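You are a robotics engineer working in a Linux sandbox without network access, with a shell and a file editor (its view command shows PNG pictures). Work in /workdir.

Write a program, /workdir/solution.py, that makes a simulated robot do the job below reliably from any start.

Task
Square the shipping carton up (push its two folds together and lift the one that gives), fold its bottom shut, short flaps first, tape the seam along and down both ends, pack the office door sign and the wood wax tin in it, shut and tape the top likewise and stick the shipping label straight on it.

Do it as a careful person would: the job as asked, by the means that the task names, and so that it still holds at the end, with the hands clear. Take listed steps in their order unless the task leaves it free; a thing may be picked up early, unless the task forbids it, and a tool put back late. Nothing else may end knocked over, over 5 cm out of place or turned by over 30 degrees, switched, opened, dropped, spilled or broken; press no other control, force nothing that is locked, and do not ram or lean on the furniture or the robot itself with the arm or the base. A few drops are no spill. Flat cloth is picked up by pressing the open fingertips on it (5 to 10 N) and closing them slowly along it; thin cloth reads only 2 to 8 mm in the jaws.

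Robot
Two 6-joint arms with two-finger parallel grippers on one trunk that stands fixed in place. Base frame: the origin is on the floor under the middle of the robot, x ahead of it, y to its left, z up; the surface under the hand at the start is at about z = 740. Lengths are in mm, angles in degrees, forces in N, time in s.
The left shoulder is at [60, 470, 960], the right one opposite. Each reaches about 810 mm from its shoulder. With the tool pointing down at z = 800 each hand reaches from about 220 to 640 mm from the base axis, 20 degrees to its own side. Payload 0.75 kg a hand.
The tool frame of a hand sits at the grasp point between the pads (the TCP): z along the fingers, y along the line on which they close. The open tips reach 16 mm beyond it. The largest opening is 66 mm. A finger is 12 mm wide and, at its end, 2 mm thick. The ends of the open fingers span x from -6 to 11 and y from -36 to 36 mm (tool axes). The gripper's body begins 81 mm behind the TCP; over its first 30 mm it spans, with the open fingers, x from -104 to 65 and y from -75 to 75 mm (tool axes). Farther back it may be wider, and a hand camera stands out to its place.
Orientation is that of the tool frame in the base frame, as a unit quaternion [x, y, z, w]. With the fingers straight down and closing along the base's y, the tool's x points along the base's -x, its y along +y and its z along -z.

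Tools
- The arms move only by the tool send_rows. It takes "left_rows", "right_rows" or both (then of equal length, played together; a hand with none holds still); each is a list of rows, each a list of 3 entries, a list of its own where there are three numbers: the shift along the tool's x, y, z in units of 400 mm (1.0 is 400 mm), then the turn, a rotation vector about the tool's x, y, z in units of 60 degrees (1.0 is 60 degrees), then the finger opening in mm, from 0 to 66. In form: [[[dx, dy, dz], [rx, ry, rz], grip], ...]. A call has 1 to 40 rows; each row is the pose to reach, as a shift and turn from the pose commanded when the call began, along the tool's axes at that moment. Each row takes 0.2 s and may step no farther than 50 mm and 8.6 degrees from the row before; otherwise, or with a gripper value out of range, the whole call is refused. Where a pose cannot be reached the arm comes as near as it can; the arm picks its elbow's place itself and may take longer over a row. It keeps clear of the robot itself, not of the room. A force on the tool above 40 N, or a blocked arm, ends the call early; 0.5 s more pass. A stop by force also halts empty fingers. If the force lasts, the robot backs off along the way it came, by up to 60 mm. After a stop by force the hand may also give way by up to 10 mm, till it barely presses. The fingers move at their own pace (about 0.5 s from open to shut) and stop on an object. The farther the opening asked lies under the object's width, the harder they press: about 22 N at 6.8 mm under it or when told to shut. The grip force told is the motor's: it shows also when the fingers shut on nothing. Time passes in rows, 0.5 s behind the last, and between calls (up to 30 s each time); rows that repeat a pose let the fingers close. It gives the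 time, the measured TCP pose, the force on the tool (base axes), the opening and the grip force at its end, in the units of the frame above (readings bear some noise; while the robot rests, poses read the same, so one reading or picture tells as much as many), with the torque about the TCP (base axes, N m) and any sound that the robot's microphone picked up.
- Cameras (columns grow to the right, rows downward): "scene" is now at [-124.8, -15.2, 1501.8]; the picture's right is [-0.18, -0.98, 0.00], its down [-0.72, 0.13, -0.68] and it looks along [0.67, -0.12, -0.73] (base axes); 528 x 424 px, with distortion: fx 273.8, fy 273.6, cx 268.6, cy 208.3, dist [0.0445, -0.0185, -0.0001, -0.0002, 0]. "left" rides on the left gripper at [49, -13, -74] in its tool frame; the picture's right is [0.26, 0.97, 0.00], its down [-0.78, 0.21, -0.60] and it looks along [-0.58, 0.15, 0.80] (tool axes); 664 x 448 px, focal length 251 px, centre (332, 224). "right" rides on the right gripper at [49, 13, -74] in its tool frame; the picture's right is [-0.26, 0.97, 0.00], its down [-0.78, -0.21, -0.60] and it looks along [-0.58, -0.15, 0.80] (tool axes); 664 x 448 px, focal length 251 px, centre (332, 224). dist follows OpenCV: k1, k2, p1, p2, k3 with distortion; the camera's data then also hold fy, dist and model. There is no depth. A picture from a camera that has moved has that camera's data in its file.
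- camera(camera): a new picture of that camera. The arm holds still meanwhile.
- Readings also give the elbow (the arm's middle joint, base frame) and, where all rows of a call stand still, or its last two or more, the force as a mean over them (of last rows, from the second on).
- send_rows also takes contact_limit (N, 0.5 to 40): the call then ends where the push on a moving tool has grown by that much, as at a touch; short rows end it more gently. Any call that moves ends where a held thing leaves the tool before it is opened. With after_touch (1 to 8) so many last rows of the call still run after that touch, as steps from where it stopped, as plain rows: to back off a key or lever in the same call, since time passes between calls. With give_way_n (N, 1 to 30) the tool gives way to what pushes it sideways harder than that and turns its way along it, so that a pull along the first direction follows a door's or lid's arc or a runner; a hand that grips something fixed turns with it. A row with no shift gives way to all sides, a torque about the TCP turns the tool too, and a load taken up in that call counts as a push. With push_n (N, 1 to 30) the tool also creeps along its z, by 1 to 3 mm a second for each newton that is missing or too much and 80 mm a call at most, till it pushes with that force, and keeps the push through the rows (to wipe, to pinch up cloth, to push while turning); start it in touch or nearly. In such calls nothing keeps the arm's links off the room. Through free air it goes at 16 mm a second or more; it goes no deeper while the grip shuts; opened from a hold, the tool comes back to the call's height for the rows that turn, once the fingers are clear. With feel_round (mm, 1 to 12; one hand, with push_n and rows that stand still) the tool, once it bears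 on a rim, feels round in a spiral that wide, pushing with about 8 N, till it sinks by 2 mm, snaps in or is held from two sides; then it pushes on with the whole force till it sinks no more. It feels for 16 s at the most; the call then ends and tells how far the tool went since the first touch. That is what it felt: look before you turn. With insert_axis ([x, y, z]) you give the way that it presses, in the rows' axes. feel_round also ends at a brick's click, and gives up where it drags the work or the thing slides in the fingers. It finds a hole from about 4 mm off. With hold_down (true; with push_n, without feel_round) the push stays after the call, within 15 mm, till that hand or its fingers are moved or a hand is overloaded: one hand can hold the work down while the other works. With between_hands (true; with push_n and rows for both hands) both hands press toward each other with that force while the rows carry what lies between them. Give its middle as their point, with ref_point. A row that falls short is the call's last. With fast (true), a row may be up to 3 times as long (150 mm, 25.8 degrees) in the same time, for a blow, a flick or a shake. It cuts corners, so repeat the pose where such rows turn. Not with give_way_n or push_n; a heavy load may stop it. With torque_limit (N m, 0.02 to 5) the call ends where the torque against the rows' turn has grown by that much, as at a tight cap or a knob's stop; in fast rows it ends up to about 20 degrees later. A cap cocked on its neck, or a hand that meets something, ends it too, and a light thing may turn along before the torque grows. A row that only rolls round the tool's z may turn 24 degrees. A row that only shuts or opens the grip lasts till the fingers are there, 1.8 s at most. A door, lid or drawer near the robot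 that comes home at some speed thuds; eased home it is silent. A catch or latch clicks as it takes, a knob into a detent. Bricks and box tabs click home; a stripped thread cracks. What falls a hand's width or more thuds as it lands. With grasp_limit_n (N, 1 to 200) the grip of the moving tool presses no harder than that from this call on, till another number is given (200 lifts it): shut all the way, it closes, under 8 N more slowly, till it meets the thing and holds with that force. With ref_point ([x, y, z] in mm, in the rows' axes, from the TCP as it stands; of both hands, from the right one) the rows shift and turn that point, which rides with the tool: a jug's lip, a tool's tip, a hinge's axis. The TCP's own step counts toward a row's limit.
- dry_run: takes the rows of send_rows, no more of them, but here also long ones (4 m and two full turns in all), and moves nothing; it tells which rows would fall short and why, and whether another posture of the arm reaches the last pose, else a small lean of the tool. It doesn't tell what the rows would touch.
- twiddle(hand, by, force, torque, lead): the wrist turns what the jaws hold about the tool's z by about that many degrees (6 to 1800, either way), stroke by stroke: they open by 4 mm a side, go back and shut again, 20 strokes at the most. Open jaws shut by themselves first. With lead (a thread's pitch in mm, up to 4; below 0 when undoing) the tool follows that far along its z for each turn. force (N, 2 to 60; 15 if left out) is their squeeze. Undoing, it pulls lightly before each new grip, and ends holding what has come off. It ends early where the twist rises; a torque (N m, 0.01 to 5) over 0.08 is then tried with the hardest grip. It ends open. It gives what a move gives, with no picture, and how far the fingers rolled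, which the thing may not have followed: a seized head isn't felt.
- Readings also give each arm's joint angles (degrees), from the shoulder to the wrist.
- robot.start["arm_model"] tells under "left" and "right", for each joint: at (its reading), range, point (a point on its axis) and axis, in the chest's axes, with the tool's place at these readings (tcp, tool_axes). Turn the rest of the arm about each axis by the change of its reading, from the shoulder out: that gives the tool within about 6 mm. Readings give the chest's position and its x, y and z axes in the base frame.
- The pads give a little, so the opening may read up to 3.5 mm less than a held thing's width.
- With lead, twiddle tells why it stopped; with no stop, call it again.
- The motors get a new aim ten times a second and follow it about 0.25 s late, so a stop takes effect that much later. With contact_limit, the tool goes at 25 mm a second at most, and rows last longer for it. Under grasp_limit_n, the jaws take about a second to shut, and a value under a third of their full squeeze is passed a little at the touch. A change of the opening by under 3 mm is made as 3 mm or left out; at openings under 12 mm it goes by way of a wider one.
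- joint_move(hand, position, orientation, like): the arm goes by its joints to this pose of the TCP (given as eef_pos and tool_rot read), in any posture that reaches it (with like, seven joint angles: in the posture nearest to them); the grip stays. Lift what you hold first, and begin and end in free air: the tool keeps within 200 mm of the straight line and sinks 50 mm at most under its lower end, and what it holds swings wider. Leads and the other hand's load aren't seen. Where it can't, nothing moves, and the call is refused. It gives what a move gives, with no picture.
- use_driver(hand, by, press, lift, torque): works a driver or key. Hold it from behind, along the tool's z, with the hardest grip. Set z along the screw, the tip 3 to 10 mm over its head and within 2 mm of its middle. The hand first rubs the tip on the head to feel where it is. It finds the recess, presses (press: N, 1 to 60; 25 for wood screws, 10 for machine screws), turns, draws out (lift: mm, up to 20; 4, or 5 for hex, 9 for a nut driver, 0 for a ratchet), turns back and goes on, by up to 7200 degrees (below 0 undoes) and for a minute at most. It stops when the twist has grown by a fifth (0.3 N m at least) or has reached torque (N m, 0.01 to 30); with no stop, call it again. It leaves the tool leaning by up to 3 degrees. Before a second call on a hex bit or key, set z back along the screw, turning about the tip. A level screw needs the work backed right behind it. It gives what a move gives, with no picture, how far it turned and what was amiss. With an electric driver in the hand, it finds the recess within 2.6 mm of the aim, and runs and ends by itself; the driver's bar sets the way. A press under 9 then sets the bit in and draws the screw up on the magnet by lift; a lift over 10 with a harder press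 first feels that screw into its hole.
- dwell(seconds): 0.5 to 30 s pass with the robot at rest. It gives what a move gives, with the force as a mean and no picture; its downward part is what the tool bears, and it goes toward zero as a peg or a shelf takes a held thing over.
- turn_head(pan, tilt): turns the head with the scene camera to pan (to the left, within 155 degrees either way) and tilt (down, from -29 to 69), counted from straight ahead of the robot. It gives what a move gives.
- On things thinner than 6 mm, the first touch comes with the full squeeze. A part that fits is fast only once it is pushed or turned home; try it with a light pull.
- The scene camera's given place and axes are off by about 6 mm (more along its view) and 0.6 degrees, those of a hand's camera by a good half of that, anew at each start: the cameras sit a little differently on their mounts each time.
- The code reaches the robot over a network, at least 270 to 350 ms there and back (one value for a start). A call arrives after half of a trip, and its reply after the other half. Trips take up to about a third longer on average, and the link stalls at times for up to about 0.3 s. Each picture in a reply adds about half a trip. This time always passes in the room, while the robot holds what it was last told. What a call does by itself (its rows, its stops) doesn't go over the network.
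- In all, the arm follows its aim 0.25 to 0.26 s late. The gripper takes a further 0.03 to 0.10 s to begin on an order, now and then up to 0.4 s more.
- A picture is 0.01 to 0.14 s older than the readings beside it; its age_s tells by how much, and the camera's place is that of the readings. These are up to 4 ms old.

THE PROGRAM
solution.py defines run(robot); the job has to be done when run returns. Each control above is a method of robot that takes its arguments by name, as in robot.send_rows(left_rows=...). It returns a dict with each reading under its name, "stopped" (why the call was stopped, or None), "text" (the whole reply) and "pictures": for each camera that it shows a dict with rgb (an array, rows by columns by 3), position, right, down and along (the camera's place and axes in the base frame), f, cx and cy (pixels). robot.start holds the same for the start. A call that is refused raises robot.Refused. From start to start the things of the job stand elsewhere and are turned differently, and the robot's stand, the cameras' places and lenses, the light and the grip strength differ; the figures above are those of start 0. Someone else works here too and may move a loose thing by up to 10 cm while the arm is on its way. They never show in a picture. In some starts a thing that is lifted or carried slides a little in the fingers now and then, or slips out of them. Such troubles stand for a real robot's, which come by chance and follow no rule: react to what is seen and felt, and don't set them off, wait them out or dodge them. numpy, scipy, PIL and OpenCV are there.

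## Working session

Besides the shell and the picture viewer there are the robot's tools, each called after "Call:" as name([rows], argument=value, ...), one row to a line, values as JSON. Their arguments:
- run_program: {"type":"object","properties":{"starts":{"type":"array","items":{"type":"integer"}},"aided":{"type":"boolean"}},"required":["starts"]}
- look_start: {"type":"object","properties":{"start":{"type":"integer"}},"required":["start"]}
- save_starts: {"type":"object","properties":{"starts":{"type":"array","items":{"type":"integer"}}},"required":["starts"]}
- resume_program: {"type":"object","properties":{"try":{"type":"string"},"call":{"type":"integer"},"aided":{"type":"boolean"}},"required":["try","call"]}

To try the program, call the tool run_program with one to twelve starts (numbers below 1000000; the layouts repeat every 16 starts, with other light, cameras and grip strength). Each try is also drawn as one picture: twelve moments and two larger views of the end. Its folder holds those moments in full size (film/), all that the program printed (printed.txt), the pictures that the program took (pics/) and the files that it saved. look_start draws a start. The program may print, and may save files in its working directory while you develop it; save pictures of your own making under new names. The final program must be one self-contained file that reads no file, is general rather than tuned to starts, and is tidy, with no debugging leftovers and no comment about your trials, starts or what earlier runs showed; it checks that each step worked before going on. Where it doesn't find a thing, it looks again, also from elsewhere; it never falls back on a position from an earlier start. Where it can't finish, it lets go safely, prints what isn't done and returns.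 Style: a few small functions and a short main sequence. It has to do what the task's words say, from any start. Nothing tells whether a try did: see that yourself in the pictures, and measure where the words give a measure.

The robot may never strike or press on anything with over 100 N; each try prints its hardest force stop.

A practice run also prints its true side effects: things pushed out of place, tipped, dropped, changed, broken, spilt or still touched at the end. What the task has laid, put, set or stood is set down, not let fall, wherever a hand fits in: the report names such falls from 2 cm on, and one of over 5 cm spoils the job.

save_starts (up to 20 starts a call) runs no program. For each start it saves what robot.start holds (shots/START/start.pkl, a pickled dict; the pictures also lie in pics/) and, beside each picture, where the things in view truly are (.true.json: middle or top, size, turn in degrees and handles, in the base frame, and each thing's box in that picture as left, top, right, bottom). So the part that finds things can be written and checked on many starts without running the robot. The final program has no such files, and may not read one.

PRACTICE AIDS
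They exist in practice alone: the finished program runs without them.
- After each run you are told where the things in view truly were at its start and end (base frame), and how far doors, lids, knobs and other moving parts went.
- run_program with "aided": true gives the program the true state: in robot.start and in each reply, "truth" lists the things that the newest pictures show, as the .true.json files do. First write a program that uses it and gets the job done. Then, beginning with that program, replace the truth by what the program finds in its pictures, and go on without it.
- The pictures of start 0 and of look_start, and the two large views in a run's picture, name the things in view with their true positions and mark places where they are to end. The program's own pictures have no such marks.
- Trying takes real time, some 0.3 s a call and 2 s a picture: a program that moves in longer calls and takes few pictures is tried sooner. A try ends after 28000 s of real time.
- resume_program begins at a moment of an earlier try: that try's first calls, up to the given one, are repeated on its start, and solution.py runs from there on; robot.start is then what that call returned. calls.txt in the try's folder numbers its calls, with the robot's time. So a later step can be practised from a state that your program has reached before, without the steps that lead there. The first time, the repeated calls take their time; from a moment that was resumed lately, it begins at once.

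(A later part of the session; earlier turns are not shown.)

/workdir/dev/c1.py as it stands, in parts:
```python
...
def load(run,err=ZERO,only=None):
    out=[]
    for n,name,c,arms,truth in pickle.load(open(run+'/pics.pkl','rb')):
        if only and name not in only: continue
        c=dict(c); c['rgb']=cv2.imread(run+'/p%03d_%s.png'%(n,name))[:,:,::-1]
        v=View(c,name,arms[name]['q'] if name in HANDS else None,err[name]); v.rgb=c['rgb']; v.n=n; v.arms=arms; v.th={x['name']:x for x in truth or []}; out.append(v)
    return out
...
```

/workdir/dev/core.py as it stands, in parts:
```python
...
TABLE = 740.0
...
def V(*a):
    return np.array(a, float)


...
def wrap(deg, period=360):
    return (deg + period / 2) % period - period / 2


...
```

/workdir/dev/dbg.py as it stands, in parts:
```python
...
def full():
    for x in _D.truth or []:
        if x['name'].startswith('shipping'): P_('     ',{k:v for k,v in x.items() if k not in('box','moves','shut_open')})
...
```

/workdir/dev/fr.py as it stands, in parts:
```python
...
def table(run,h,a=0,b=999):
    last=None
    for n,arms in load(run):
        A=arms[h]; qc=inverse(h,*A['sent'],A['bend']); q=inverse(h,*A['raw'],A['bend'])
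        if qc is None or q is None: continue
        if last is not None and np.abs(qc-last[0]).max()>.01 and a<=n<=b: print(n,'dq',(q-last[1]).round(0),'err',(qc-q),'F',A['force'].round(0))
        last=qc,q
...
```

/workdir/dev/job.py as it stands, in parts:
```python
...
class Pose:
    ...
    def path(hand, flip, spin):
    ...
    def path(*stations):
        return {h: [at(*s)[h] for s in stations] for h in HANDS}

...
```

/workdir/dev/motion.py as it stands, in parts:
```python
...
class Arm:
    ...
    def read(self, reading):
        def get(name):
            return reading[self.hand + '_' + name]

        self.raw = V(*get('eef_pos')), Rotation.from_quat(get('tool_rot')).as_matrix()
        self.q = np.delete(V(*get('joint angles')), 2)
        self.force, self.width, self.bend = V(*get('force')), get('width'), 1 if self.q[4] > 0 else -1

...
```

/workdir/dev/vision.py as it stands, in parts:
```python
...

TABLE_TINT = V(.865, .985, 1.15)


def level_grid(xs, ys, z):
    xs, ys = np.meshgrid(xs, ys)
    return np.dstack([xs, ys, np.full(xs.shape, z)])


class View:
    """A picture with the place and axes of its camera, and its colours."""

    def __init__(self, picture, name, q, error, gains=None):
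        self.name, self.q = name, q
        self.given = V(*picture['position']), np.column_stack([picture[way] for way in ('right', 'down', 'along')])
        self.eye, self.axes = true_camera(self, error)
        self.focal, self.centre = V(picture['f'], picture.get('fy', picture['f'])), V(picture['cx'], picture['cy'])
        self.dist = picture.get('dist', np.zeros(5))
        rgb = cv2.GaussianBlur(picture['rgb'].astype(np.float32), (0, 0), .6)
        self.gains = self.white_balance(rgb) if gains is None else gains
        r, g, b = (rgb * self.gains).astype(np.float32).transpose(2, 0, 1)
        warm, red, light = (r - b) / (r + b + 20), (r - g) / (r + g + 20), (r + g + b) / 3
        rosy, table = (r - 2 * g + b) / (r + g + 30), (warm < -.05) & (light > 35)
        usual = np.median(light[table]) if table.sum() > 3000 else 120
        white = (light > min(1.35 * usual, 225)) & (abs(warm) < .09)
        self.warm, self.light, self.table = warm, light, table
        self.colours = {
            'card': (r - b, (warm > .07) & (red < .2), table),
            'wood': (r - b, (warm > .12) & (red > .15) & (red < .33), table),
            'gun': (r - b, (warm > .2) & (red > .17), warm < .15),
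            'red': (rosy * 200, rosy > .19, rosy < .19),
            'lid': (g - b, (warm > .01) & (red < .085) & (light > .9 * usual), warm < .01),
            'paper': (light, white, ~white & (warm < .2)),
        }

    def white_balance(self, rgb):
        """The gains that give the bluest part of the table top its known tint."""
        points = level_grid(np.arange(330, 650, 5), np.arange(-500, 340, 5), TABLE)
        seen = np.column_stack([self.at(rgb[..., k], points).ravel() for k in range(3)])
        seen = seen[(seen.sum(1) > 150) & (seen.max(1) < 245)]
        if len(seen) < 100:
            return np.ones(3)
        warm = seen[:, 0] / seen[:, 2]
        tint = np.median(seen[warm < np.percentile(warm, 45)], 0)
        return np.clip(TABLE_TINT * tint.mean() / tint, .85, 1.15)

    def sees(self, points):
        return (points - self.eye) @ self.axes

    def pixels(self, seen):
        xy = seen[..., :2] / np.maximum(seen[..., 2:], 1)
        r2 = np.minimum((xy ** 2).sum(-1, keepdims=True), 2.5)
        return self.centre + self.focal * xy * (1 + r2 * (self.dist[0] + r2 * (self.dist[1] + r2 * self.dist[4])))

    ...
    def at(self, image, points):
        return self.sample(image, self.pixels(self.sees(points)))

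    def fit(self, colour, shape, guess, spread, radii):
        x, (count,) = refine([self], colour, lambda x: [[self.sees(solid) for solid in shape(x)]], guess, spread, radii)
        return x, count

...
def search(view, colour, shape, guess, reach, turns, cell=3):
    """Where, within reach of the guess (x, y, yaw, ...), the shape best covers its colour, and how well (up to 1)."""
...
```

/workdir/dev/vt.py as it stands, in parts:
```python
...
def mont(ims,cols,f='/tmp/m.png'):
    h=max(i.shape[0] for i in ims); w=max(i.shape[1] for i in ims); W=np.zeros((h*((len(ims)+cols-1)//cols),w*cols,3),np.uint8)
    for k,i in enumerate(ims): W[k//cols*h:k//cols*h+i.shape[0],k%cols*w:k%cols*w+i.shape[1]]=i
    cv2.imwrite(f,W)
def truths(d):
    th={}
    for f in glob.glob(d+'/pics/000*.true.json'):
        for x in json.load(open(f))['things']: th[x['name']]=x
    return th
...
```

```bash
cd /workdir; cat dev/job.py
```

```text
# ---------------------------------------------------------------- the carton

PLATE = 185.0
REST = {'left': (V(220, 430, 1010), DOWN), 'right': (V(210, -490, 1010), DOWN)}


class Pose:
    """A place with level axes: u at the heading yaw, v to its left, z up."""

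    def __init__(self, x, y, yaw, z=TABLE):
        self.o, self.yaw = V(x, y, z), float(yaw)
        self.u, self.v = bearing(yaw), bearing(yaw + 90)

    def __call__(self, u, v=0.0, z=0.0):
        return self.o + self.u * u + self.v * v + Z * z

    def at(self, z):
        return Pose(*self.o[:2], self.yaw, z)

    def toward(self, other, t):
        x, y, z = self.o + (other.o - self.o) * t
        return Pose(x, y, self.yaw + (other.yaw - self.yaw) * t, z)

    def local(self, points):
        return (np.asarray(points) - self.o) @ np.column_stack([self.u, self.v, Z])

    def outline(self, u0, u1, v0, v1):
        corners = [self(u0, v0), self(u1, v0), self(u1, v1), self(u0, v1), self(u0, v0)]
        return np.vstack([np.linspace(a, b, int(norm(b - a) / 15) + 2) for a, b in zip(corners, corners[1:])])

    def gap(self, points, u0, u1, v0, v1):
        """Distance of the nearest point from a rectangle; negative inside."""
        u, v = self.local(points).T[:2]
        du, dv = np.maximum(u0 - u, u - u1), np.maximum(v0 - v, v - v1)
        return float((np.hypot(np.maximum(du, 0), np.maximum(dv, 0)) + np.minimum(np.maximum(du, dv), 0)).min())


def opening_tools(flat):
    return rot(flat.v, -33) @ frame(-Z, -flat.u), rot(flat.v, 33) @ frame(-Z, -flat.u)


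def opening_room(flat, things, edge):
    """The least clearance that opening the carton has where it lies."""
    left, right = opening_tools(flat)
    tube = flat.outline(-245, 260, -127, 127)
    reach = min(602 - norm(flat(u, -25, z) - 216 * R[:, 2] - SHOULDER[h])
                for h, u, z, R in (('left', -128, 0, left), ('right', 284, 0, right), ('right', -20, 75, right)))
    return min(flat.gap(things, -250, 260, -127, 127), flat.gap(things, 260, 410, -100, 0), tube[:, 0].min() - PLATE,
               min(flat(-140, -35)[0], flat(290, -35)[0]) - edge - 5, reach)


def opening_place(flat, things, edge):
    places = [Pose(x, y, yaw) for x in range(310, 520, 10) for y in range(-260, 30, 10) for yaw in range(-105, -59, 5)]
    return max(places, key=lambda p: min(opening_room(p, things, edge), 35) - norm(p(75) - flat(75)) / 40
               - abs(p.yaw - flat.yaw) / 8)


def drag(bot, flat, goal):
    """Slides the flat carton under the open fingertips."""
    def tools(hand, lean, roll):
        away = bearing(heading(flat(75) - SHOULDER[hand]))
        R = frame(-Z * cos(lean) + away * sin(lean), np.cross(Z, away) if lean else bearing(roll))
        return R, rot(Z, goal.yaw - flat.yaw) @ R

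    R, end = max((tools('right', *c) for c in ((0, flat.yaw + 180), (15, 0), (30, 0))),
                 key=lambda t: min(12, ease('right', [tip_at(flat(75), t[0]), tip_at(goal(75), t[1])])))
    bot.fly(right=tip_at(flat(75, 0, 55), R, 66))
    bot.touch('right', tip_at(flat(75, 0, -8), R))
    z = bot.right.aim[0][2] + TIP * R[2, 2] - TABLE - 2.5
    bot.move(right=[tip_at(flat(75, 0, z), R), tip_at(goal(75, 0, z), end)], step=15, turn=3, hold=2)
    bot.move(right=(bot.right.pose[0] + Z * 70,))


def square_up(bot, flat):
    """Pushes the folds together, lifts the right one and bends the tube past square, since it springs back."""
    u, left, right = flat.u, bot.left, bot.right
    RL, RR = opening_tools(flat)
    bot.fly(left=tip_at(flat(-128, -25, 90), RL, 0), right=tip_at(flat(284, -25, 90), RR, 14))
    bot.move(left=tip_at(flat(-128, -25, 24), RL), right=tip_at(flat(284, -25, 26), RR))
    bot.settle('left', 'right', tolerance=4, tries=1)
    bot.touch('left', tip_at(flat(-128, -25, -15), RL), 5)
    bot.touch('right', tip_at(flat(284, -25, -15), RR), 5)
    pl, pr = left.aim[0] - Z * 3, right.aim[0] - Z
    bot.move(left=[(pl + u * 15,), (pl + u * 32,)], right=[(pr - u * 20,), (pr - u * 58,)], step=5)
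    hinge = right.pose[0] - u * 150 - Z * 3
    bot.move(right=(right.aim[0] + Z * 28,), step=3)

    def arc(angle, lead, radius=150):
        return hinge + u * (radius * cos(angle) - lead) + Z * radius * sin(angle),

    bot.move(right=[arc(15, 25), arc(20, 20), arc(25, 16)], step=6)
    leaning = rot(flat.v, -12) @ RL
    bot.move(left=tip_at(pl + u * 22 + RL[:, 2] * TIP + Z * 3, leaning), right=[arc(a, 14) for a in (35, 45, 55, 65)], step=8)
    bot.move(right=[arc(75, 8, 149), arc(82, 8, 148), arc(89, 8, 147)], step=6)
    sent = right.sent
    bot.move(right=(None,), hold=6, push_n=12, insert_axis=list(sent[1].T @ -Z))
    p = left.aim[0]
    bot.move(left=[(p - u * 20 + Z * 6,), (p - u * 70 + Z * 60,), (p - u * 200 + Z * 220,)], step=12)
    for a in (120, 150):
        bot.move(right=[arc(k, 8, 147) for k in range(a - 27, a + 1, 3)], step=8)
    for a in (125, 100, 85):
        bot.move(right=[arc(k, 4, 149) for k in range(a + 20, a - 1, -5)], step=8)
    bot.move(right=[arc(80, 0, 165), arc(80, 0, 240)], step=10)
    bot.resync('right')


def clamp(place, roll, lean, gap, squeeze=0):
    """Both hands' poses with the open fingertips at the carton's end walls, rolled about its length."""
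    poses = {}
    for hand in HANDS:
        out, y = place.u * MIRROR[hand], rot(place.u, roll) @ place.v * MIRROR[hand]
        z, tip = -out * cos(lean) - Z * sin(lean), place.o + out * (114 + gap)
        poses[hand] = *loaded(hand, *tip_at(tip, frame(z - y * (y @ z), y))[:2], (-out * squeeze, tip)), 66
    return poses


def together(*stations):
    return {hand: [station[hand] for station in stations] for hand in HANDS}


def swivel(bot, box, yaw):
    """Turns the shut carton on the table between the fingertips."""
    start, goal = box.at(box.o[2] - 40), Pose(*box.o[:2], yaw, box.o[2] - 40)
    bot.fly(**clamp(start.at(start.o[2] + 100), 180, 70, 35))
    bot.move(**clamp(start, 180, 56, 24))
    bot.settle(*HANDS, tolerance=4, tries=2)
    bot.move(**together(*[clamp(start.toward(goal, t), 180, 56, 4) for t in np.linspace(0, 1, 7)]), step=10, turn=3)
    bot.move(**together(clamp(goal, 180, 56, 30), clamp(goal.at(goal.o[2] + 100), 180, 56, 70)), step=15)


def turn_over(bot, box, goal):
    """Takes the carton between both hands and sets it on its taped bottom. The tips only hold square to a wall."""
    start, high, goal = box.at(box.o[2] - 70), goal.at(TABLE + 175), goal.at(TABLE + 70)
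    bot.fly(**clamp(start.at(start.o[2] + 90), -25, 20, 60))
    bot.move(**clamp(start.at(start.o[2] + 8), -25, 7, 20))
    bot.settle(*HANDS, tolerance=3, tries=2)
    bot.move(**together(clamp(start, -25, 7, 0), clamp(start, -25, 7, 0, 11)), step=6, hold=1)
    bot.picture('scene')
    bot.move(**together(clamp(start.at(start.o[2] + 40), -25, 7, 0, 11), clamp(high, -25, 7, 0, 11)), step=15, turn=4)
    bot.picture('scene')
    for a in (-25, 65):
        bot.move(**together(*[clamp(high, a + roll, 7, 0, 11) for roll in range(10, 91, 10)]), turn=5)
        bot.picture('scene')
    bot.move(**clamp(goal.at(goal.o[2] + 25), 155, 7, 0, 11), step=15)
    bot.move(**clamp(goal.at(goal.o[2] - 14), 155, 7, 0, 11), step=4)
    bot.picture('scene')
    bot.move(**together(clamp(goal, 155, 7, 0), clamp(goal.at(goal.o[2] + 8), 155, 7, 25)), step=8)
    bot.move(**clamp(goal.at(goal.o[2] + 180), 155, 30, 70))


def stand_up(bot, tube, shift, goal):
    """Pinches the upper long flap at the near end and lets the carton hang from it, that end up."""
    def path(hand, flip, spin):
        def at(t, up=0, back=0, grip=0):
            pitch = 90 * min(1, t / .65)
            axes = rot(Z, tube.yaw + spin * t) @ rot(X, -pitch)
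            centre = (tube.o + (goal.o - tube.o) * t) * V(1, 1, 0) + Z * (TABLE + np.interp(t, (0, .2, .55, .8, 1), (77, 150, 172, 150, 140)))
            bend = np.interp(t, (0, .1, 1), (8, 15, 15))
            p = centre + axes @ (V(shift, -50, 75) + rot(X, -bend) @ V(0, -66, 0))
            z = axes @ rot(X, -np.interp(t, (0, .2), (25, 15))) @ Y
            return p + Z * up - z * back, frame(z, np.cross(axes[:, 0], z) * flip), grip
        return [at(0, 70, 70, 60), at(0, -4, 50, 60), at(0, -4, 0, 60), at(0, 4)] + [at(t) for t in np.linspace(0, 1, 16)[1:]]

    turn = wrap(goal.yaw - tube.yaw, 180)
    options = [(h, path(h, flip, spin)) for h in HANDS for flip in (1, -1) for spin in (turn, turn - 180, turn + 180)]
    P_(np.round([ease(*o) for o in options]))
    hand, way = max(options, key=lambda o: ease(*o))
    if bot is None:
        return
    arm = bot.arms[hand]
    bot.fly(**{hand: way[0]})
    bot.move(**{hand: way[1]})
    bot.settle(hand, tolerance=3, tries=2)
    bot.move(**{hand: way[2]}, step=12)
    bot.picture(hand)
    bot.move(**{hand: way[3]}, hold=3)
    bot.picture(hand)
    bot.move(**{hand: way[4:9]}, step=20, turn=5)
    bot.picture('scene')
    bot.move(**{hand: way[9:]}, step=20, turn=5)
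    bot.picture('scene'); full()
    p, R = arm.aim
    level = rot(np.cross(R[:, 2], -Z), 12) @ R
    bot.move(**{hand: (p - Z * (14 - arm.miss()[2]) + (level - R)[:, 2] * 66 * -1, level)}, step=4, turn=2)
    bot.move(**{hand: (None, None, 40)}, hold=2)
    bot.move(**{hand: (arm.aim[0] + Z * 60,)})


def true_up(bot, box, angle, goal, over):
    """Pinches both short flaps, bends the carton past square and back, and sets it down at the goal."""
    def at(place, angle, z, grip):
        w = bearing(place.yaw + angle)
        return {h: (place(112 * MIRROR[h], 0, z) - w * 45 * MIRROR[h], frame(-Z, np.cross(w, Z) * flips[h]), grip) for h in HANDS}

    def path(*stations):
        return {h: [at(*s)[h] for s in stations] for h in HANDS}

    z = 100
    options = {}
    for flip in (1, -1):
        flips = dict.fromkeys(HANDS, flip)
        options[flip] = {h: ease(h, p) for h, p in path((box, angle, z + 60, 0), (goal, 90, z, 0), (goal, over, z, 0)).items()}
    P_(options)
    flips = {h: max(options, key=lambda f: options[f][h]) for h in HANDS}
    bot.fly(**at(box, angle, z + 70, 50))
    bot.move(**at(box, angle, z, 50))
    bot.settle(*HANDS, tolerance=4, tries=1)
    bot.move(**at(box, angle, z, 0), hold=3)
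    bot.move(**path((box, angle, z + 10, 0), (goal, 90, z + 10, 0)), step=10, turn=4)
    for a in np.arange(110, over + 1, 10):
        bot.move(**at(goal, a, z + 10, 0), turn=4)
    bot.picture('scene')
    bot.move(**path(*[(goal, a, z + 10, 0) for a in np.linspace(over, 90, 8)], (goal, 90, z, 0)), step=5, turn=4)
    bot.move(**at(goal, 90, z, 40), hold=2)
    bot.move(**at(goal, 90, z + 70, 40))


def leaning(box, hand, lean):
    """Tool axes that lean back along the carton toward the hand's side, closing across it, camera up."""
    return frame(-Z * cos(lean) - box.u * MIRROR[hand] * sin(lean), box.v * MIRROR[hand])


def on_long_flaps(box, angle, side, radius=58, push=0):
    """Both hands' shut fingertips on the outside (side 1) or inside (-1) of the long flaps, folded in by that angle."""
    v, z = 75 - radius * sin(angle) + 6 * side * cos(angle), radius * cos(angle) + 5 * side * sin(angle)
    lean, apart = (np.interp(v, (20, 35, 65), values) for values in ((42, 35, 25), (12, 0, -10)))
    force = (box.v * cos(min(angle, 90)), Z * sin(min(angle, 90)))
    return {h: pushing(h, box(apart * MIRROR[h], -v * MIRROR[h], z - 4), leaning(box, h, lean),
                       (force[0] * MIRROR[h] - force[1]) * push * side, 0) for h in HANDS}


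def spread_flaps(bot, box):
    """Bends the long flaps outward, so that a hand fits in between."""
    bot.fly(**on_long_flaps(box, 8, -1, 140))
    bot.move(**on_long_flaps(box, 18, -1, 55))
    bot.settle(*HANDS, tolerance=4, tries=1)
    for a in (-20, -45, -70):
        bot.move(**together(*[on_long_flaps(box, k, -1, 52, 4) for k in (a + 15, a)]), step=8)
    bot.picture('scene')
    bot.move(**together(on_long_flaps(box, -30, -1, 60), on_long_flaps(box, 0, -1, 80), on_long_flaps(box, 0, -1, 170)), step=15)


def pack(bot, box, thing, side, width):
    """Sets a thing down in the carton, beside its middle line."""
    R = frame(-Z * cos(14) + thing.u * sin(14), thing.v)
    bot.fly(left=(thing(0, 0, 120), R, 66))
    bot.move(left=(thing(0, 0, 55),))
    bot.settle('left')
    bot.move(left=(thing(0, 0, 23),), step=10)
    bot.move(left=(None, None, 0), hold=3)
    bot.move(left=(thing(0, 0, 250),))
    level = frame(-Z * cos(14) + box.u * sin(14), box.v)
    tilted = rot(box.u, 16 * side) @ level
    bot.move(left=(box(3, 0, 125), level))
    bot.move(left=(box(3, 0, 20), level))
    bot.settle('left', tolerance=3, tries=1)
    bot.picture('scene'); bot.picture('left')
    bot.move(left=[(box(3, 14 * side, -15), rot(box.u, 8 * side) @ level), (box(3, 31 * side, -45), tilted)], step=8, turn=3)
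    bot.picture('left')
    bot.touch('left', (box(3, 31 * side, -82), tilted), 6)
    bot.picture('scene'); bot.picture('left'); P_(T('office door sign'), T('wood wax tin'))
    bot.move(left=(None, None, width + 9), hold=2)
    bot.move(left=[(box(3, 24 * side, -35), tilted), (box(3, 0, 20), level), (box(3, 0, 130), level)], step=12, turn=4)
    bot.picture('left'); P_(T('office door sign'), T('wood wax tin'))


def carry(bot, box, goal):
    """Moves the open carton by its short flaps."""
    def at(place, z, grip):
        return {h: (place(109 * MIRROR[h], 0, z), frame(-Z, -place.u * MIRROR[h]), grip) for h in HANDS}

    bot.fly(**at(box, 120, 56))
    bot.move(**at(box, 46, 56))
    bot.settle(*HANDS, tolerance=4, tries=1)
    bot.move(**at(box, 46, 0), hold=3)
    bot.move(**together(*[at(box.toward(goal, t), 62, 0) for t in (0, .33, .67, 1)]), step=12, turn=4)
    bot.move(**at(goal, 43, 0), step=5)
    bot.move(**at(goal, 43, 40), hold=2)
    bot.move(**at(goal, 120, 40))


def fold_short_flaps(bot, box):
    """Holds both short flaps far past level for a while, so that they spring back no higher than level."""
    def at(u, z, lean=0, push=0):
        tips = {h: box(u * MIRROR[h], 0, z - 8) for h in HANDS}
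        return {h: pushing(h, tips[h], leaning(box, h, lean), box.u * MIRROR[h] * push, 0) for h in HANDS}

    arc = [(112 - 53 * sin(a) + 7 * cos(a), 53 * cos(a) + 4 * sin(a), 12 - a / 6) for a in (0, 30, 45, 60, 75)]
    bot.fly(**at(146, 130, 12))
    bot.move(**at(146, 55, 12))
    bot.settle(*HANDS, tolerance=4, tries=1)
    bot.move(**together(*[at(*p) for p in arc + [(74, -10), (76, -30), (83, -43, -3, 4)]]), step=8)
    bot.call('dwell', seconds=9)
    bot.move(**together(at(78, -30), at(80, 60), at(100, 140, 12)), step=20)


def shut_long_flaps(bot, box):
    """Folds both long flaps down and leaves the left hand pressing on both, astride the seam."""
    bot.fly(**on_long_flaps(box, -22, 1, 150))
    bot.move(**together(on_long_flaps(box, -35, 1, 110), on_long_flaps(box, -48, 1, 72)))
    bot.settle(*HANDS, tolerance=4, tries=1)
    for st in (((-20, 2), (0, 4)), ((20, 6),), ((40, 6),), ((60, 6),), ((80, 4), (102, 0))):
        bot.move(**together(*[on_long_flaps(box, a, 1, push=push) for a, push in st]), step=7)
    bot.picture('scene')
    R = leaning(box, 'left', 38)
    bot.move(left=[tip_at(box(-42, 20, 6), R), tip_at(box(-55, 0, 6), R, 44)], step=6, hold=1)
    bot.settle('left', tolerance=3, tries=2)
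    bot.picture('left')
    bot.move(left=pushing('left', box(-55, 0, -3), R, -Z * 14), step=6)
    bot.move(right=tip_at(box(90, -30, 120), leaning(box, 'right', 38)))


ROLLER = V(141.5, -50.5, 0)


class Taper:
    """The tape gun in the right hand."""

    def __init__(self, bot, box):
        self.bot, self.box, self.bias = bot, box, np.zeros(3)
        self.measure()

    def measure(self):
        pitch, x, z = tgrip(self.bot)
        self.axes, self.point = rot(Y, -pitch) @ frame(-Z, -Y), V(x, -17, z)

    def pose(self, u, z, slope, along=0, up=0):
        """The tool's pose with the roller at (u, z) on the seam, pushing with (along, up), the gun rising at that slope."""
        box = self.box
        x, y = box.u * cos(slope) - Z * sin(slope), box.u * sin(slope) + Z * cos(slope)
        G, roller = np.column_stack([x, y, np.cross(x, y)]), box(u, 0, z)
        p = roller + G @ (self.point - ROLLER)
        p, R = loaded('right', p, G @ self.axes, (box.u * along + Z * up, roller), (Z * 5, p + (roller - p) * .42))
        return p + box(*self.bias) - box.o, R

    def roller(self):
        p, R = self.bot.right.pose
        return self.box.local(p + R @ self.axes.T @ (ROLLER - self.point))

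    def go(self, *station, fix=(0, .7, 0), step=6, turn=3, hold=0):
        self.bot.move(right=self.pose(*station), step=step, turn=turn, hold=hold)
        self.bias -= (self.roller() - V(station[0], 0, station[1])) * V(*fix)
        P_('    roller', self.roller(), tgrip(self.bot))
        return self.roller()


def gun_grasp(gun):
    return gun(-43.4, -17, 23), rot(gun.v, -33) @ frame(-Z, -gun.v)


def take_gun(bot, gun):
    p, R = gun_grasp(gun)
    bot.fly(right=(p + Z * 110, R, 56))
    bot.move(right=(p + Z * 35,))
    bot.settle('right')
    bot.move(right=(p,), step=10)
    bot.move(right=(None, None, 0), hold=4)
    bot.move(right=[(p + Z * 60,), (p + Z * 280,)], step=15)


def return_gun(bot, gun):
    p, R = gun_grasp(gun)
    bot.fly(right=(p + Z * 280, R))
    bot.move(right=(p + Z * 90,), step=20)
    bot.move(right=(p + Z * 2,), step=6, hold=1)
    bot.move(right=(None, None, 56), hold=2)
    bot.move(right=(p + Z * 130,))


def hold_aside(bot, box):
    """Moves the left hand off the seam, to hold the carton down by the far flap."""
    R = frame(-Z + bearing(box.yaw - 65), -bearing(box.yaw + 25))
    p = bot.left.pose[0]
    bot.move(left=[(p + Z * 40,), (p + Z * 60 - box.u * 40 + box.v * 100,)], step=20)
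    bot.fly(left=tip_at(box(0, 62, 50), R, 0))
    bot.move(left=tip_at(box(0, 54, 14), R))
    bot.settle('left', tolerance=3, tries=1)
    bot.move(left=loaded('left', *tip_at(box(0, 54, -3), R)[:2], (-Z * 14, box(0, 54))), step=6)


def lay_tape(bot, box, push=7):
    """Rolls the tape up the far end wall, along the seam and down the near end wall."""
    gun = Taper(bot, box)
    bot.fly(right=gun.pose(200, 60, 100))
    bot.picture('right')
    gun.measure()
    gun.go(155, -38, 135, fix=(.5, .8, .8), step=20, turn=6)
    bot.picture('right')
    gun.go(122, -38, 135, -push, fix=(0, .7, .5), hold=1)
    wall = gun.go(122, -4, 130, -push)[0]
    for z in range(14, 60, 8):
        if gun.go(120, z, 118, -push)[0] < wall - 8:
            break
    gun.bias[2] *= .5
    gun.go(104, 12, 100, 0, -push)
    gun.go(40, 12, 80, 0, -push)
    bot.picture('scene'); bot.picture('right')
    hold_aside(bot, box)
    gun.go(-40, 12, 70, 0, -push)
    top = gun.go(-100, 12, 55, 0, -push)[2]
    for u in range(-118, -165, -8):
        if gun.go(u, 12, 42, 0, -push)[2] < top - 9:
            break
    gun.go(-122, -2, 30, push)
    gun.go(-122, -55, 28, push)
    bot.picture('scene'); bot.picture('right')
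    bot.move(right=[gun.pose(*s) for s in ((-150, -55, 28), (-175, -45, 40), (-170, 10, 55), (-120, 70, 70))], step=15)
    bot.move(left=(bot.left.pose[0] + Z * 90,))
```

View /workdir/start0/pics/000_scene.png

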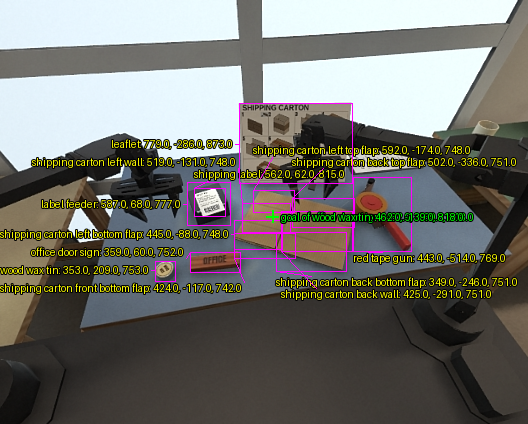

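```bash
cd /workdir; ls runs | tail -30; cat dev/vt.py; cat dev/c1.py; cat dev/show.py; cat dev/v.sh; cat dev/log.sh dev/l.sh dev/t.sh; cat dev/lay.py; ls dev/old; diff dev/old/motion.py dev/motion.py | grep '^<' | head -120
```

```text
039_start9
040_start9
041_start1
041_start12
041_start9
042_start12
042_start9
043_start9
044_start9
045_start9
046_start9
047_start9
048_start9
049_start9
050_start9
051_start9
052_start9
053_start9
054_start9
055_start9
056_start9
057_start9
058_start9
059_start9
060_start9
061_start9
063_start12
063_start6
063_start8
063_start9
import sys,glob,json,pickle,os,time; sys.path.insert(0,'/workdir/dev')
exec(''.join(open('/workdir/dev/'+p).read() for p in ['core.py','vision.py']))
np.set_printoptions(precision=1,suppress=True,linewidth=170)
def draw(view,rgb,solids,colour,s=4,radius=3,im=None):
    S=[view.sees(q) for q in solids]; w,n=view.outline(S); P=view.pixels(w@np.vstack(S)); e=view.edges(S,colour,radius)[2]
    if not len(P): return np.zeros((10,10,3),np.uint8)
    a=np.clip(P.min(0)-10,0,V(*rgb.shape[1::-1])-20).astype(int); b=np.clip(P.max(0)+10,a+10,rgb.shape[1::-1]).astype(int)
    s=s/max(b-a) if s>20 else s
    im=cv2.resize(np.ascontiguousarray(rgb[a[1]:b[1],a[0]:b[0],::-1]),None,fx=s,fy=s,interpolation=cv2.INTER_CUBIC)
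    for pts,col in((P,(0,255,0)),(e,(255,0,255))):
        for p in pts: cv2.circle(im,tuple(((p-a+.5)*s-.5).round().astype(int).tolist()),1 if col[0]==0 else 0,col,-1)
    return im
def mont(ims,cols,f='/tmp/m.png'):
    h=max(i.shape[0] for i in ims); w=max(i.shape[1] for i in ims); W=np.zeros((h*((len(ims)+cols-1)//cols),w*cols,3),np.uint8)
    for k,i in enumerate(ims): W[k//cols*h:k//cols*h+i.shape[0],k%cols*w:k%cols*w+i.shape[1]]=i
    cv2.imwrite(f,W)
def truths(d):
    th={}
    for f in glob.glob(d+'/pics/000*.true.json'):
        for x in json.load(open(f))['things']: th[x['name']]=x
    return th
def tflat_(th):
    c=th['shipping carton inside']; return V(*(V(*c['top'])+bearing(c['yaw']+90)*45)[:2],c['yaw'])
from vt import *
ZERO={'scene':np.zeros(6),'left':np.zeros(15),'right':np.zeros(15)}
def load(run,err=ZERO,only=None):
    out=[]
    for n,name,c,arms,truth in pickle.load(open(run+'/pics.pkl','rb')):
        if only and name not in only: continue
        c=dict(c); c['rgb']=cv2.imread(run+'/p%03d_%s.png'%(n,name))[:,:,::-1]
        v=View(c,name,arms[name]['q'] if name in HANDS else None,err[name]); v.rgb=c['rgb']; v.n=n; v.arms=arms; v.th={x['name']:x for x in truth or []}; out.append(v)
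    return out
def calib(run):
    vs=load(run)[:18]; m,flat=search(vs[0],'card',flat_carton,V(450,-120,-90),260,range(-60,61,4))
    err,cnt=solve_errors(vs,flat); return err,cnt
if __name__=='__main__':
  for run in sys.argv[1:]:
    err,cnt=calib(run); print(run,cnt); [print('  ',k,e) for k,e in err.items()]
    pickle.dump(err,open('/tmp/err%s.pkl'%run.split('start')[1],'wb'))
    v=load(run,err,['scene'])[0]
    tp=lambda n,o=0:V(*v.th[n]['centre'][:2],v.th[n]['yaw']+o) if n in v.th else None
    for name,col,shape,guess,reach,turns,true,per in (('flat','card',flat_carton,(450,-120,-90),260,range(-60,61,4),tflat_(v.th),360),('sign','wood',sign_shape,(420,150,0),260,range(0,180,6),tp('office door sign'),180),('tin','lid',tin_shape,(420,150,0),260,[0],tp('wood wax tin'),1),
        ('gun','gun',gun_shape,(480,-520,10),200,range(-50,51,4),tp('red tape gun'),360),('label','paper',label_shape,(580,130,0),140,range(-60,61,5),tp('shipping label',90),360)):
        m,x=search(v,col,shape,V(*guess),reach,turns)
        x,n=refine([v],col,lambda x:[[v.sees(s) for s in shape(x)]],x,(15,15,8),(4,3,2,2))
        if true is not None: e=x-true; e[2]=wrap(e[2],per); print('    ',name,'%.2f'%m,e,n)
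import sys,glob,os,pickle,numpy as np
from PIL import Image, ImageDraw
sys.path.insert(0,'/workdir/dev'); from ov import proj
# show.py [run] [slice|n1,n2] [cols] [scale]
a=sys.argv[1:]
runs=sorted(glob.glob('/workdir/runs/*'))
run=runs[-1] if not a or a[0]=='-' else [r for r in runs if a[0] in os.path.basename(r)][-1]
ps=pickle.load(open(run+'/pics.pkl','rb'))
if len(a)>1 and a[1]!='-':
    ps=eval('ps[%s]'%a[1]) if ':' in a[1] else [p for p in ps if p[0] in [int(x) for x in a[1].split(',')]]
cols=int(a[2]) if len(a)>2 else 3; sc=float(a[3]) if len(a)>3 else 0.7
w,h=int(664*sc),int(448*sc)
W=Image.new('RGB',(w*cols,h*((len(ps)+cols-1)//cols)))
for k,(n,name,c,*_) in enumerate(ps):
    im=Image.open(run+'/p%03d_%s.png'%(n,name)).convert('RGB').point(lambda v:255*(v/255)**.8)
    if name=='scene':
        u,v=proj(c,[[float(os.environ.get('CX',400)),float(os.environ.get('CY',-130)),float(os.environ.get('CZ',880))]])[0]; s=c['f']*float(os.environ.get('ZM',.45))
        im=im.crop((int(u-s),int(v-s*.675),int(u+s),int(v+s*.675)))
    elif c['down'][2]>0: im=im.rotate(180)
    im=im.resize((w,h),Image.LANCZOS)
    ImageDraw.Draw(im).text((3,3),'%d %s'%(n,name),fill=(255,255,0))
    W.paste(im,((k%cols)*w,(k//cols)*h))
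W.save('/tmp/m.png'); print(run,len(ps))
r=$(ls -d /workdir/runs/$1* | tail -1)
cat $r/log.txt | sed "s/ Bw=[0-9]*//; s/ rw=[0-9]*//; s/ [Bflr]bf=\(89\|9[0-5]\)//g; s/array//g; s/ w0.0//g; s/ w6[56].[0-9]//g; s/\]\[[-0-9 ]*\] F/] F/g; s/np.float64//g; s/ C\[[^t]*t9[01]//; s/'size': \[[^]]*\], //g; s/, 'box': \[[^]]*\]//g; s/ G\[[^t]*t[0-9]*//; s/ lw=88//" | grep -v "pic " | cut -c1-${2:-200}
cat $r/printed.txt | tail -8
#!/bin/bash
# log.sh [run] [n]
r=$(ls -d /workdir/runs/*${1}* | tail -1); echo $r; tail -n ${2:-60} $r/log.txt | sed 's/  */ /g; s/\[ /[/g' | cut -c1-${3:-230}
/workdir/dev/log.sh "$1" ${2:-75} ${3:-230} | sed "s/'shipping carton//; s/ w0.0//g; s/Bw=[0-9]* //; s/ rw=[0-9]*//; s/array//g; s/\]\[[-0-9 ]*\] F/] F/g; s/np.float64//g" | grep -v "^ *{\|pic "
/workdir/dev/l.sh $1 ${2:-75} | sed 's/ G\[.*//; s/ H_err.*//; s/ Bbf=90//; s/ t90//; s/ Btf=[-0-9]*//; s/(model)//' | awk '/^ roller/{printf "%s\n",$0;next}{printf "\n%s",$0}' | grep -v '^$'
import json,glob,numpy as np,cv2
W=[]
for s in range(16):
    th={}
    for f in glob.glob(f'/workdir/shots/{s}/pics/*.true.json'):
        t=json.load(open(f))
        for x in (t if isinstance(t,list) else t['things']): th[x['name']]=x
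    k=.36; im=np.full((260,400,3),255,np.uint8)
    P=lambda x,y:(int((400-y)*k),int((850-x)*k))
    def rect(c,sz,yaw,col,off=(0,0)):
        u=np.array([np.cos(np.radians(yaw)),np.sin(np.radians(yaw))]); v=np.array([-u[1],u[0]]); c=np.array(c[:2])+u*off[0]+v*off[1]
        cv2.polylines(im,[np.array([P(*(c+u*a*sz[0]/2+v*b*sz[1]/2)) for a,b in((1,1),(1,-1),(-1,-1),(-1,1))])],True,col,1,cv2.LINE_AA)
    for x in range(200,900,100): cv2.line(im,P(x,400),P(x,-720),(230,230,230))
    for y in range(-700,500,100): cv2.line(im,P(850,y),P(130,y),(230,230,230) if y else (170,170,170))
    cv2.circle(im,P(60,470),int(590*k),(200,200,255)); cv2.circle(im,P(60,470),int(737*k),(200,200,255)); cv2.circle(im,P(60,-470),int(590*k),(200,255,200)); cv2.circle(im,P(60,-470),int(737*k),(200,255,200))
    for n,x in th.items():
        if n=='shipping carton': rect(x['centre'],(370,253),x['yaw'],(30,120,180),(75,0))
        elif 'size' in x and 'centre' in x: rect(x['centre'],x['size'],x['yaw'],(0,0,200) if 'gun' in n else (0,0,0))
    import sys; sys.path.insert(0,'/workdir/dev'); from ov import load,unproj
    c=load(f'/workdir/shots/{s}/pics/000_scene.png'); I=c['rgb'].astype(float); m=((I[...,2]>I[...,0]*1.15)&(I[...,2]>60)&(I[...,2]<235)).astype(np.uint8)
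    m=cv2.morphologyEx(m,cv2.MORPH_OPEN,np.ones((3,3)))
    for u in range(0,528,4):
        r=np.nonzero(m[:,u])[0]
        if len(r):
            p=unproj(c,[u,r[-1]+.5],740)[0]
            if p[0]<600: cv2.circle(im,P(*p[:2]),1,(255,0,0))
    cv2.putText(im,str(s),(3,14),0,.5,(0,0,0)); im[0]=0; im[:,0]=0; W.append(im)
cv2.imwrite('/tmp/m.png',np.vstack([np.hstack(W[i:i+4]) for i in range(0,16,4)]))
core.py
dbg.py
job.py
motion.py
vision.py
<     """One arm. Poses are true ones: the calibrated joint offsets are taken out on the way to the motors."""
<         self.offsets = np.zeros(6)
<         self.mount = np.zeros(6)
<         self.sent = self.raw
<         self.aim = self.pose
<         self.trim = np.zeros(6)
<         get = lambda name: reading[self.hand + '_' + name]
<     def shifted(self, pose, sign):
<         q = inverse(self.hand, *pose, self.bend)
<         if q is None:
<             raise Trouble('the %s hand cannot reach %s' % (self.hand, pose[0].round()))
<         return forward(self.hand, q + sign * self.offsets)
<         return self.shifted(self.raw, 1)
<         p, R = self.shifted((p, R), -1)
<         return p + self.trim[:3], turn_by(self.trim[3:]) @ R
<         """The robot has set the commanded pose by itself."""
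<         self.sent = sent
<         self.aim = self.shifted((sent[0] - self.trim[:3], turn_by(-self.trim[3:]) @ sent[1]), 1)
<         """Waypoints of a move that is straight in joint space."""
<         q0, q1 = inverse(self.hand, *self.aim, self.bend), inverse(self.hand, p, R, self.bend)
<         if q1 is None:
<             raise Trouble('the %s hand cannot reach %s' % (self.hand, p.round()))
<         n = int(np.abs(q1 - q0).max() / 5) + 1
<         return [(*forward(self.hand, q0 + (q1 - q0) * k / n), grip) for k in range(1, n + 1)]
<         self.robot = robot
<         self.reply = robot.start
<         self.reply = getattr(self.robot, name)(**args)
<         if 'left_eef_pos' in self.reply:
<                 arm.read(self.reply)
<         return self.reply
<     def move(self, step=30, turn=6.5, hold=0, **args):
<         """Moves the named hands through their waypoints. True if nothing stopped them."""
<         paths = {h: args.pop(h) for h in HANDS if h in args}
<         dense = self.sample({h: p if isinstance(p, list) else [p] for h, p in paths.items()}, step, turn)
<         dense = {h: d + d[-1:] * hold for h, d in dense.items()}
<         while next(iter(dense.values())):
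<             n = min(40, len(next(iter(dense.values()))))
<             for h, d in dense.items():
<                 wide = [k for k in range(1, n) if norm(turn_of(self.arms[h].aim[1].T @ d[k][1])) > 100]
<                 n = min([n] + wide)
<             if not self.play({h: d[:n] for h, d in dense.items()}, args):
<                 return False
<             dense = {h: d[n:] for h, d in dense.items()}
<         return True
< 
<             elif stopped or short:
<         return not (stopped or short)
<     def fly(self, bends=None, **goals):
<         """Moves through free air, straight in joint space."""
<         for h, goal in goals.items():
<             bend = (bends or {}).get(h, 1)
<             if bend != self.arms[h].bend:
<                 self.swing(h, *goal[:2], bend)
<             elif self.arms[h].lost:
<         paths = {h: self.arms[h].arc(*goal) for h, goal in goals.items()}
<         if not self.move(step=40, **paths):
<             raise Trouble('an arm was stopped on its way')
<                 self.arms[h].trim += np.clip(self.arms[h].miss() * V(1, 1, 1, .7, .7, .7), -V(9, 9, 9, 3, 3, 3), V(9, 9, 9, 3, 3, 3))
<     def touch(self, hand, goal, force=6):
<         """Moves toward the goal till something is felt. True if it was."""
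<         return not self.move(**{hand: goal}, contact_limit=force)
< 
<     def press(self, hand, way, force, rows=6):
<         """Bears on what the hand touches with that force, and keeps the push."""
<         arm = self.arms[hand]
<         p, load = arm.raw[0], arm.force
<         self.move(**{hand: (None,)}, hold=rows, push_n=force, insert_axis=list(arm.sent[1].T @ way))
<         crept = (arm.raw[0] - p) @ way - (arm.force - load) @ way / 3.5
<         arm.adopt((arm.sent[0] + way * crept, arm.sent[1]))
< 
<     def swing(self, hand, p, R, bend):
<         """Goes by the joints, which may bend the wrist the other way, and makes the commanded pose a known one."""
<         arm = self.arms[hand]
<         q = inverse(hand, p, R, bend) - arm.offsets
<         arm.aim, arm.sent, arm.trim, arm.lost = (p, R), forward(hand, q), np.zeros(6), False
<         self.call('joint_move', hand=hand, position=list(arm.sent[0]), like=list(np.insert(q, 2, 0)),
<                   orientation=list(Rotation.from_matrix(arm.sent[1]).as_quat()))
< 
<         self.swing(hand, *self.arms[hand].pose, self.arms[hand].bend)
< 
<     def picture(self, name):
<         return self.call('camera', camera=name)['pictures'][name]
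< 
< 
< def tip_at(p, R, grip=None):
<     return p - TIP * R[:, 2], R, grip
< 
< 
< def pushing(hand, tip, R, force, grip=None):
<     """The waypoint at which the fingertips, standing at tip, exert that force."""
<     return *loaded(hand, tip - TIP * R[:, 2], R, (force, tip)), grip
```

```bash
cd /workdir/dev; cat > /tmp/tin.py <<'EOF'
import sys; sys.path.insert(0,'/workdir/dev')
from vt import *
ims=[];rows=[]
for d in sorted(glob.glob('/workdir/shots/*'),key=lambda s:int(s.split('/')[-1])):
    st=pickle.load(open(d+'/start.pkl','rb')); th=truths(d); pic=st['pictures']['scene']
    v=View(pic,'scene',None,np.zeros(6))
    if 'wood wax tin' not in th: continue
    t=th['wood wax tin']['centre']
    m,x=search(v,'lid',tin_shape,V(430,150,0),290,[0])
    x2,n=v.fit('lid',tin_shape,x,(15,15,8),(4,3,2,2))
    print(d.split('/')[-1],'%.2f'%m,n,x2[:2]-t[:2])
    p=v.pixels(v.sees(V(*t))).round().astype(int)
    a=slice(p[1]-18,p[1]+18),slice(p[0]-18,p[0]+18)
    im=(pic['rgb'][a]*v.gains).clip(0,255).astype(np.uint8)[:,:,::-1]
    mk=np.dstack([v.colours['lid'][2][a]*255,v.colours['lid'][1][a]*255,np.zeros((36,36))]).astype(np.uint8)
    ims.append(cv2.resize(np.hstack([im,mk]),None,fx=3,fy=3,interpolation=cv2.INTER_NEAREST))
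mont(ims,6)
EOF
python3 /tmp/tin.py
```

```text
0 0.83 24 [6.6 8.5]
1 0.82 24 [14.   1.9]
2 0.84 24 [ 5.2 -0.3]
3 0.50 0 [-9.  3.]
4 0.85 24 [4.9 2.1]
5 0.85 24 [-15.7  13.1]
6 0.84 24 [-12.3  -2.3]
7 0.80 21 [ 4.3 -3.1]
8 0.87 24 [ 2.4 -3.7]
9 0.86 24 [-3.3  5.5]
10 0.86 24 [16.3  7.7]
11 0.87 24 [-2.6 -4.1]
12 0.82 24 [1.2 1.5]
13 0.90 24 [-3.5 23.1]
14 0.89 24 [-10.3   8. ]
15 0.84 24 [6.7 4.3]
16 0.86 24 [ -0.9 -10.7]
17 0.52 0 [-8. -8.]
18 0.82 24 [-4.7 14.8]
19 0.79 24 [14.9  0.7]
20 0.88 24 [-15.5   0.1]
21 0.53 0 [-10.  -6.]
22 0.48 0 [3. 3.]
23 0.85 24 [1.8 9.4]
24 0.87 24 [ 8.  -7.5]
26 0.82 24 [ 1.8 -0.5]
27 0.53 0 [1. 0.]
28 0.81 24 [ 9.1 -4.4]
29 0.53 0 [-2. -7.]
30 0.88 24 [ 7.2 16.4]
31 0.87 24 [-1.9  1.7]
32 0.85 24 [5.5 3.9]
33 0.84 24 [-8.5  2.4]
34 0.86 24 [-16.1  -3.2]
35 0.86 24 [-4.6 -3.8]
36 0.53 0 [-13.   2.]
```

View /tmp/m.png

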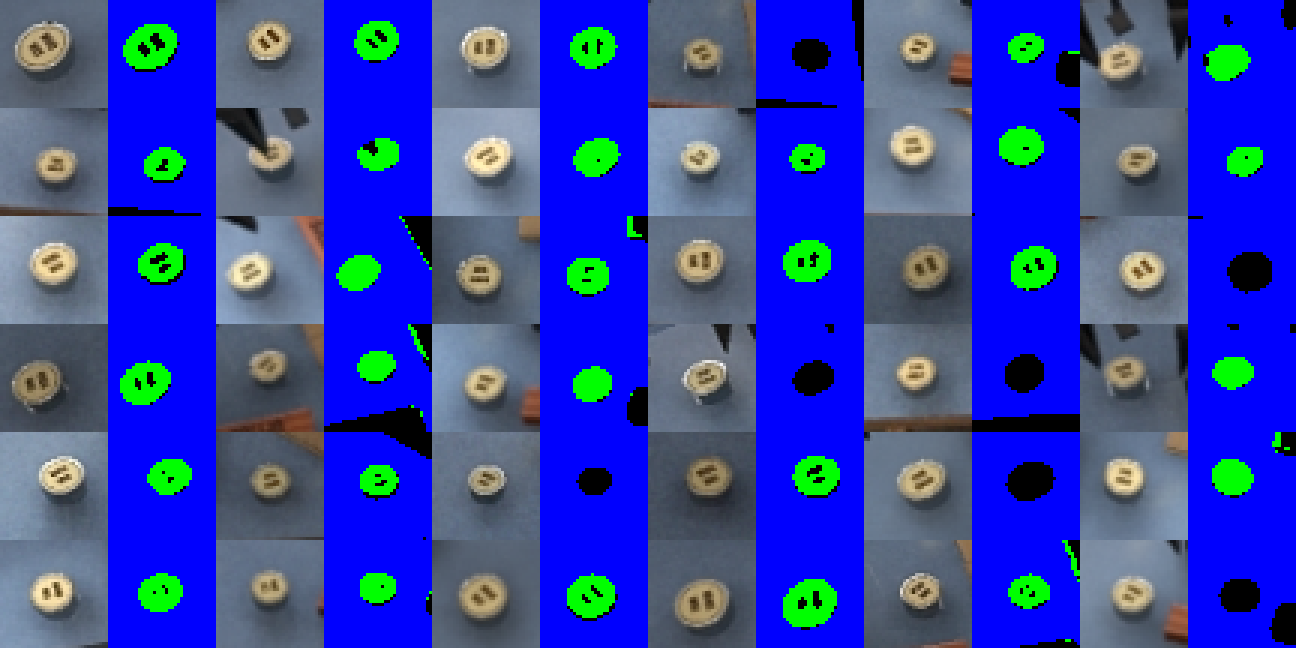

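```bash
cd /workdir/dev; cat > /tmp/u.py <<'EOF'
import sys; sys.path.insert(0,'/workdir/dev')
from vt import *
for s in (0,1,3,17,21,22,27,29,36):
    d='/workdir/shots/%d'%s
    v=View(pickle.load(open(d+'/start.pkl','rb'))['pictures']['scene'],'scene',None,np.zeros(6))
    g=level_grid(np.arange(330, 650, 5), np.arange(-500, 340, 5), TABLE)
    print(s,np.median(v.light[v.table]),np.median(v.at(v.light,g)[v.at(v.table,g)>.9]))
EOF
python3 /tmp/u.py
python3 - <<'EOF'
s=open('/workdir/dev/vision.py').read()
s=s.replace("""TABLE_TINT = V(.865, .985, 1.15)


def level_grid(xs, ys, z):
    xs, ys = np.meshgrid(xs, ys)
    return np.dstack([xs, ys, np.full(xs.shape, z)])
""","""def level_grid(xs, ys, z):
    xs, ys = np.meshgrid(xs, ys)
    return np.dstack([xs, ys, np.full(xs.shape, z)])


TABLE_TINT = V(.865, .985, 1.15)
TABLE_TOP = level_grid(np.arange(330, 650, 5), np.arange(-500, 340, 5), TABLE).reshape(-1, 3)
""")
s=s.replace("""        usual = np.median(light[table]) if table.sum() > 3000 else 120
""","""        bare = self.at(light, TABLE_TOP)[self.at(table, TABLE_TOP) > .9]
        usual = np.median(bare) if len(bare) > 50 else 120
""")
s=s.replace("""        points = level_grid(np.arange(330, 650, 5), np.arange(-500, 340, 5), TABLE)
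        seen = np.column_stack([self.at(rgb[..., k], points).ravel() for k in range(3)])
""","""        seen = np.column_stack([self.at(rgb[..., k], TABLE_TOP) for k in range(3)])
""")
open('/workdir/dev/vision.py','w').write(s)
EOF
python3 /tmp/tin.py | awk '{printf "%s:%s/%s  ",$1,$2,$3}'
cat > /tmp/lab.py <<'EOF'
import sys; sys.path.insert(0,'/workdir/dev')
from vt import *
for d in sorted(glob.glob('/workdir/shots/*'),key=lambda s:int(s.split('/')[-1])):
    st=pickle.load(open(d+'/start.pkl','rb')); th=truths(d); pic=st['pictures']['scene']
    v=View(pic,'scene',None,np.zeros(6))
    if 'shipping label' not in th: continue
    t=th['shipping label']
    m,x=search(v,'paper',label_shape,V(570,130,0),180,range(-60,61,5))
    x2,n=v.fit('paper',label_shape,x,(15,15,8),(4,3,2,2))
    print(d.split('/')[-1],'%.2f'%m,n,(x2[:2]-t['centre'][:2]).round(),'%.0f'%wrap(x2[2]-t['yaw']-90,180),end=' | ')
EOF
echo; python3 /tmp/lab.py
```

```text
0 126.34342 104.016754
1 107.316734 103.834755
3 222.9748 96.57847
17 252.02548 122.017685
21 226.4538 106.81351
22 239.3311 117.80615
27 231.90846 103.11417
29 205.6103 99.71986
36 239.5549 119.09988
0:0.85/24  1:0.82/24  2:0.85/24  3:0.84/24  4:0.85/24  5:0.85/24  6:0.84/24  7:0.80/21  8:0.87/24  9:0.89/24  10:0.86/24  11:0.87/24  12:0.85/24  13:0.90/24  14:0.85/24  15:0.84/24  16:0.86/24  17:0.84/24  18:0.83/24  19:0.79/24  20:0.88/24  21:0.86/24  22:0.80/24  23:0.85/24  24:0.88/24  26:0.83/24  27:0.87/24  28:0.81/24  29:0.87/24  30:0.88/24  31:0.88/24  32:0.85/24  33:0.83/24  34:0.86/24  35:0.85/24  36:0.89/24  
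0 0.85 36 [11.  6.] 0 | 1 0.84 28 [18.  4.] 0 | 2 0.75 34 [4. 1.] 0 | 3 0.72 28 [-9.  1.] -2 | 4 0.66 24 [6. 1.] -1 | 5 0.52 16 [-16.   5.] -12 | 6 0.39 17 [-16.  -5.] -2 | 7 0.65 25 [ 2. -4.] -0 | 8 0.51 26 [3. 1.] 1 | 9 0.79 25 [-5.  5.] 0 | 10 0.57 27 [18. 11.] 1 | 11 0.89 31 [-6. -2.] -0 | 12 0.56 32 [1. 1.] -0 | 13 0.19 0 [-196. -183.] 33 | 14 0.45 20 [-12.   8.] 0 | 15 0.67 26 [5. 3.] -1 | 16 0.65 24 [ 1. -9.] 0 | 17 0.60 14 [  44. -161.] 12 | 18 0.68 34 [-4. 17.] 2 | 19 0.80 27 [15.  2.] -1 | 20 0.70 22 [-15.   0.] 0 | 21 0.83 33 [-5. -3.] 1 | 22 0.64 26 [5. 3.] 0 | 23 0.87 35 [0. 7.] -0 | 24 0.36 10 [-28.  24.] -15 | 26 0.67 22 [ 4. -2.] 0 | 27 0.79 28 [4. 1.] -0 | 28 0.58 24 [10. -7.] -3 | 29 0.13 0 [-217.  -60.] 58 | 30 0.57 20 [ 5. 16.] -0 | 31 0.57 21 [0. 3.] -1 | 32 0.88 26 [ 8. -0.] -1 | 33 0.47 10 [  39. -166.] 13 | 34 0.65 37 [-17.  -0.] 1 | 35 0.71 33 [-8. -6.] 0 | 36 0.60 32 [-14.   3.] 0 | 
```

```bash
cd /workdir/dev; cat > /tmp/lab2.py <<'EOF'
import sys; sys.path.insert(0,'/workdir/dev')
from vt import *
ims=[]
for s in (17,33,13,29,24,6,5,14):
    d='/workdir/shots/%d'%s
    st=pickle.load(open(d+'/start.pkl','rb')); th=truths(d); pic=st['pictures']['scene']
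    v=View(pic,'scene',None,np.zeros(6))
    p=v.pixels(v.sees(V(600,60,815))).round().astype(int)
    a=slice(p[1]-50,p[1]+50),slice(p[0]-75,p[0]+85)
    im=(pic['rgb'][a]*v.gains).clip(0,255).astype(np.uint8)[:,:,::-1]
    mk=np.dstack([v.colours['paper'][2][a]*255,v.colours['paper'][1][a]*255,np.zeros((100,160))]).astype(np.uint8)
    ims.append(cv2.resize(np.hstack([im,mk]),None,fx=2.2,fy=2.2,interpolation=cv2.INTER_CUBIC))
mont(ims,2)
EOF
python3 /tmp/lab2.py
```

```text
(no output)
```

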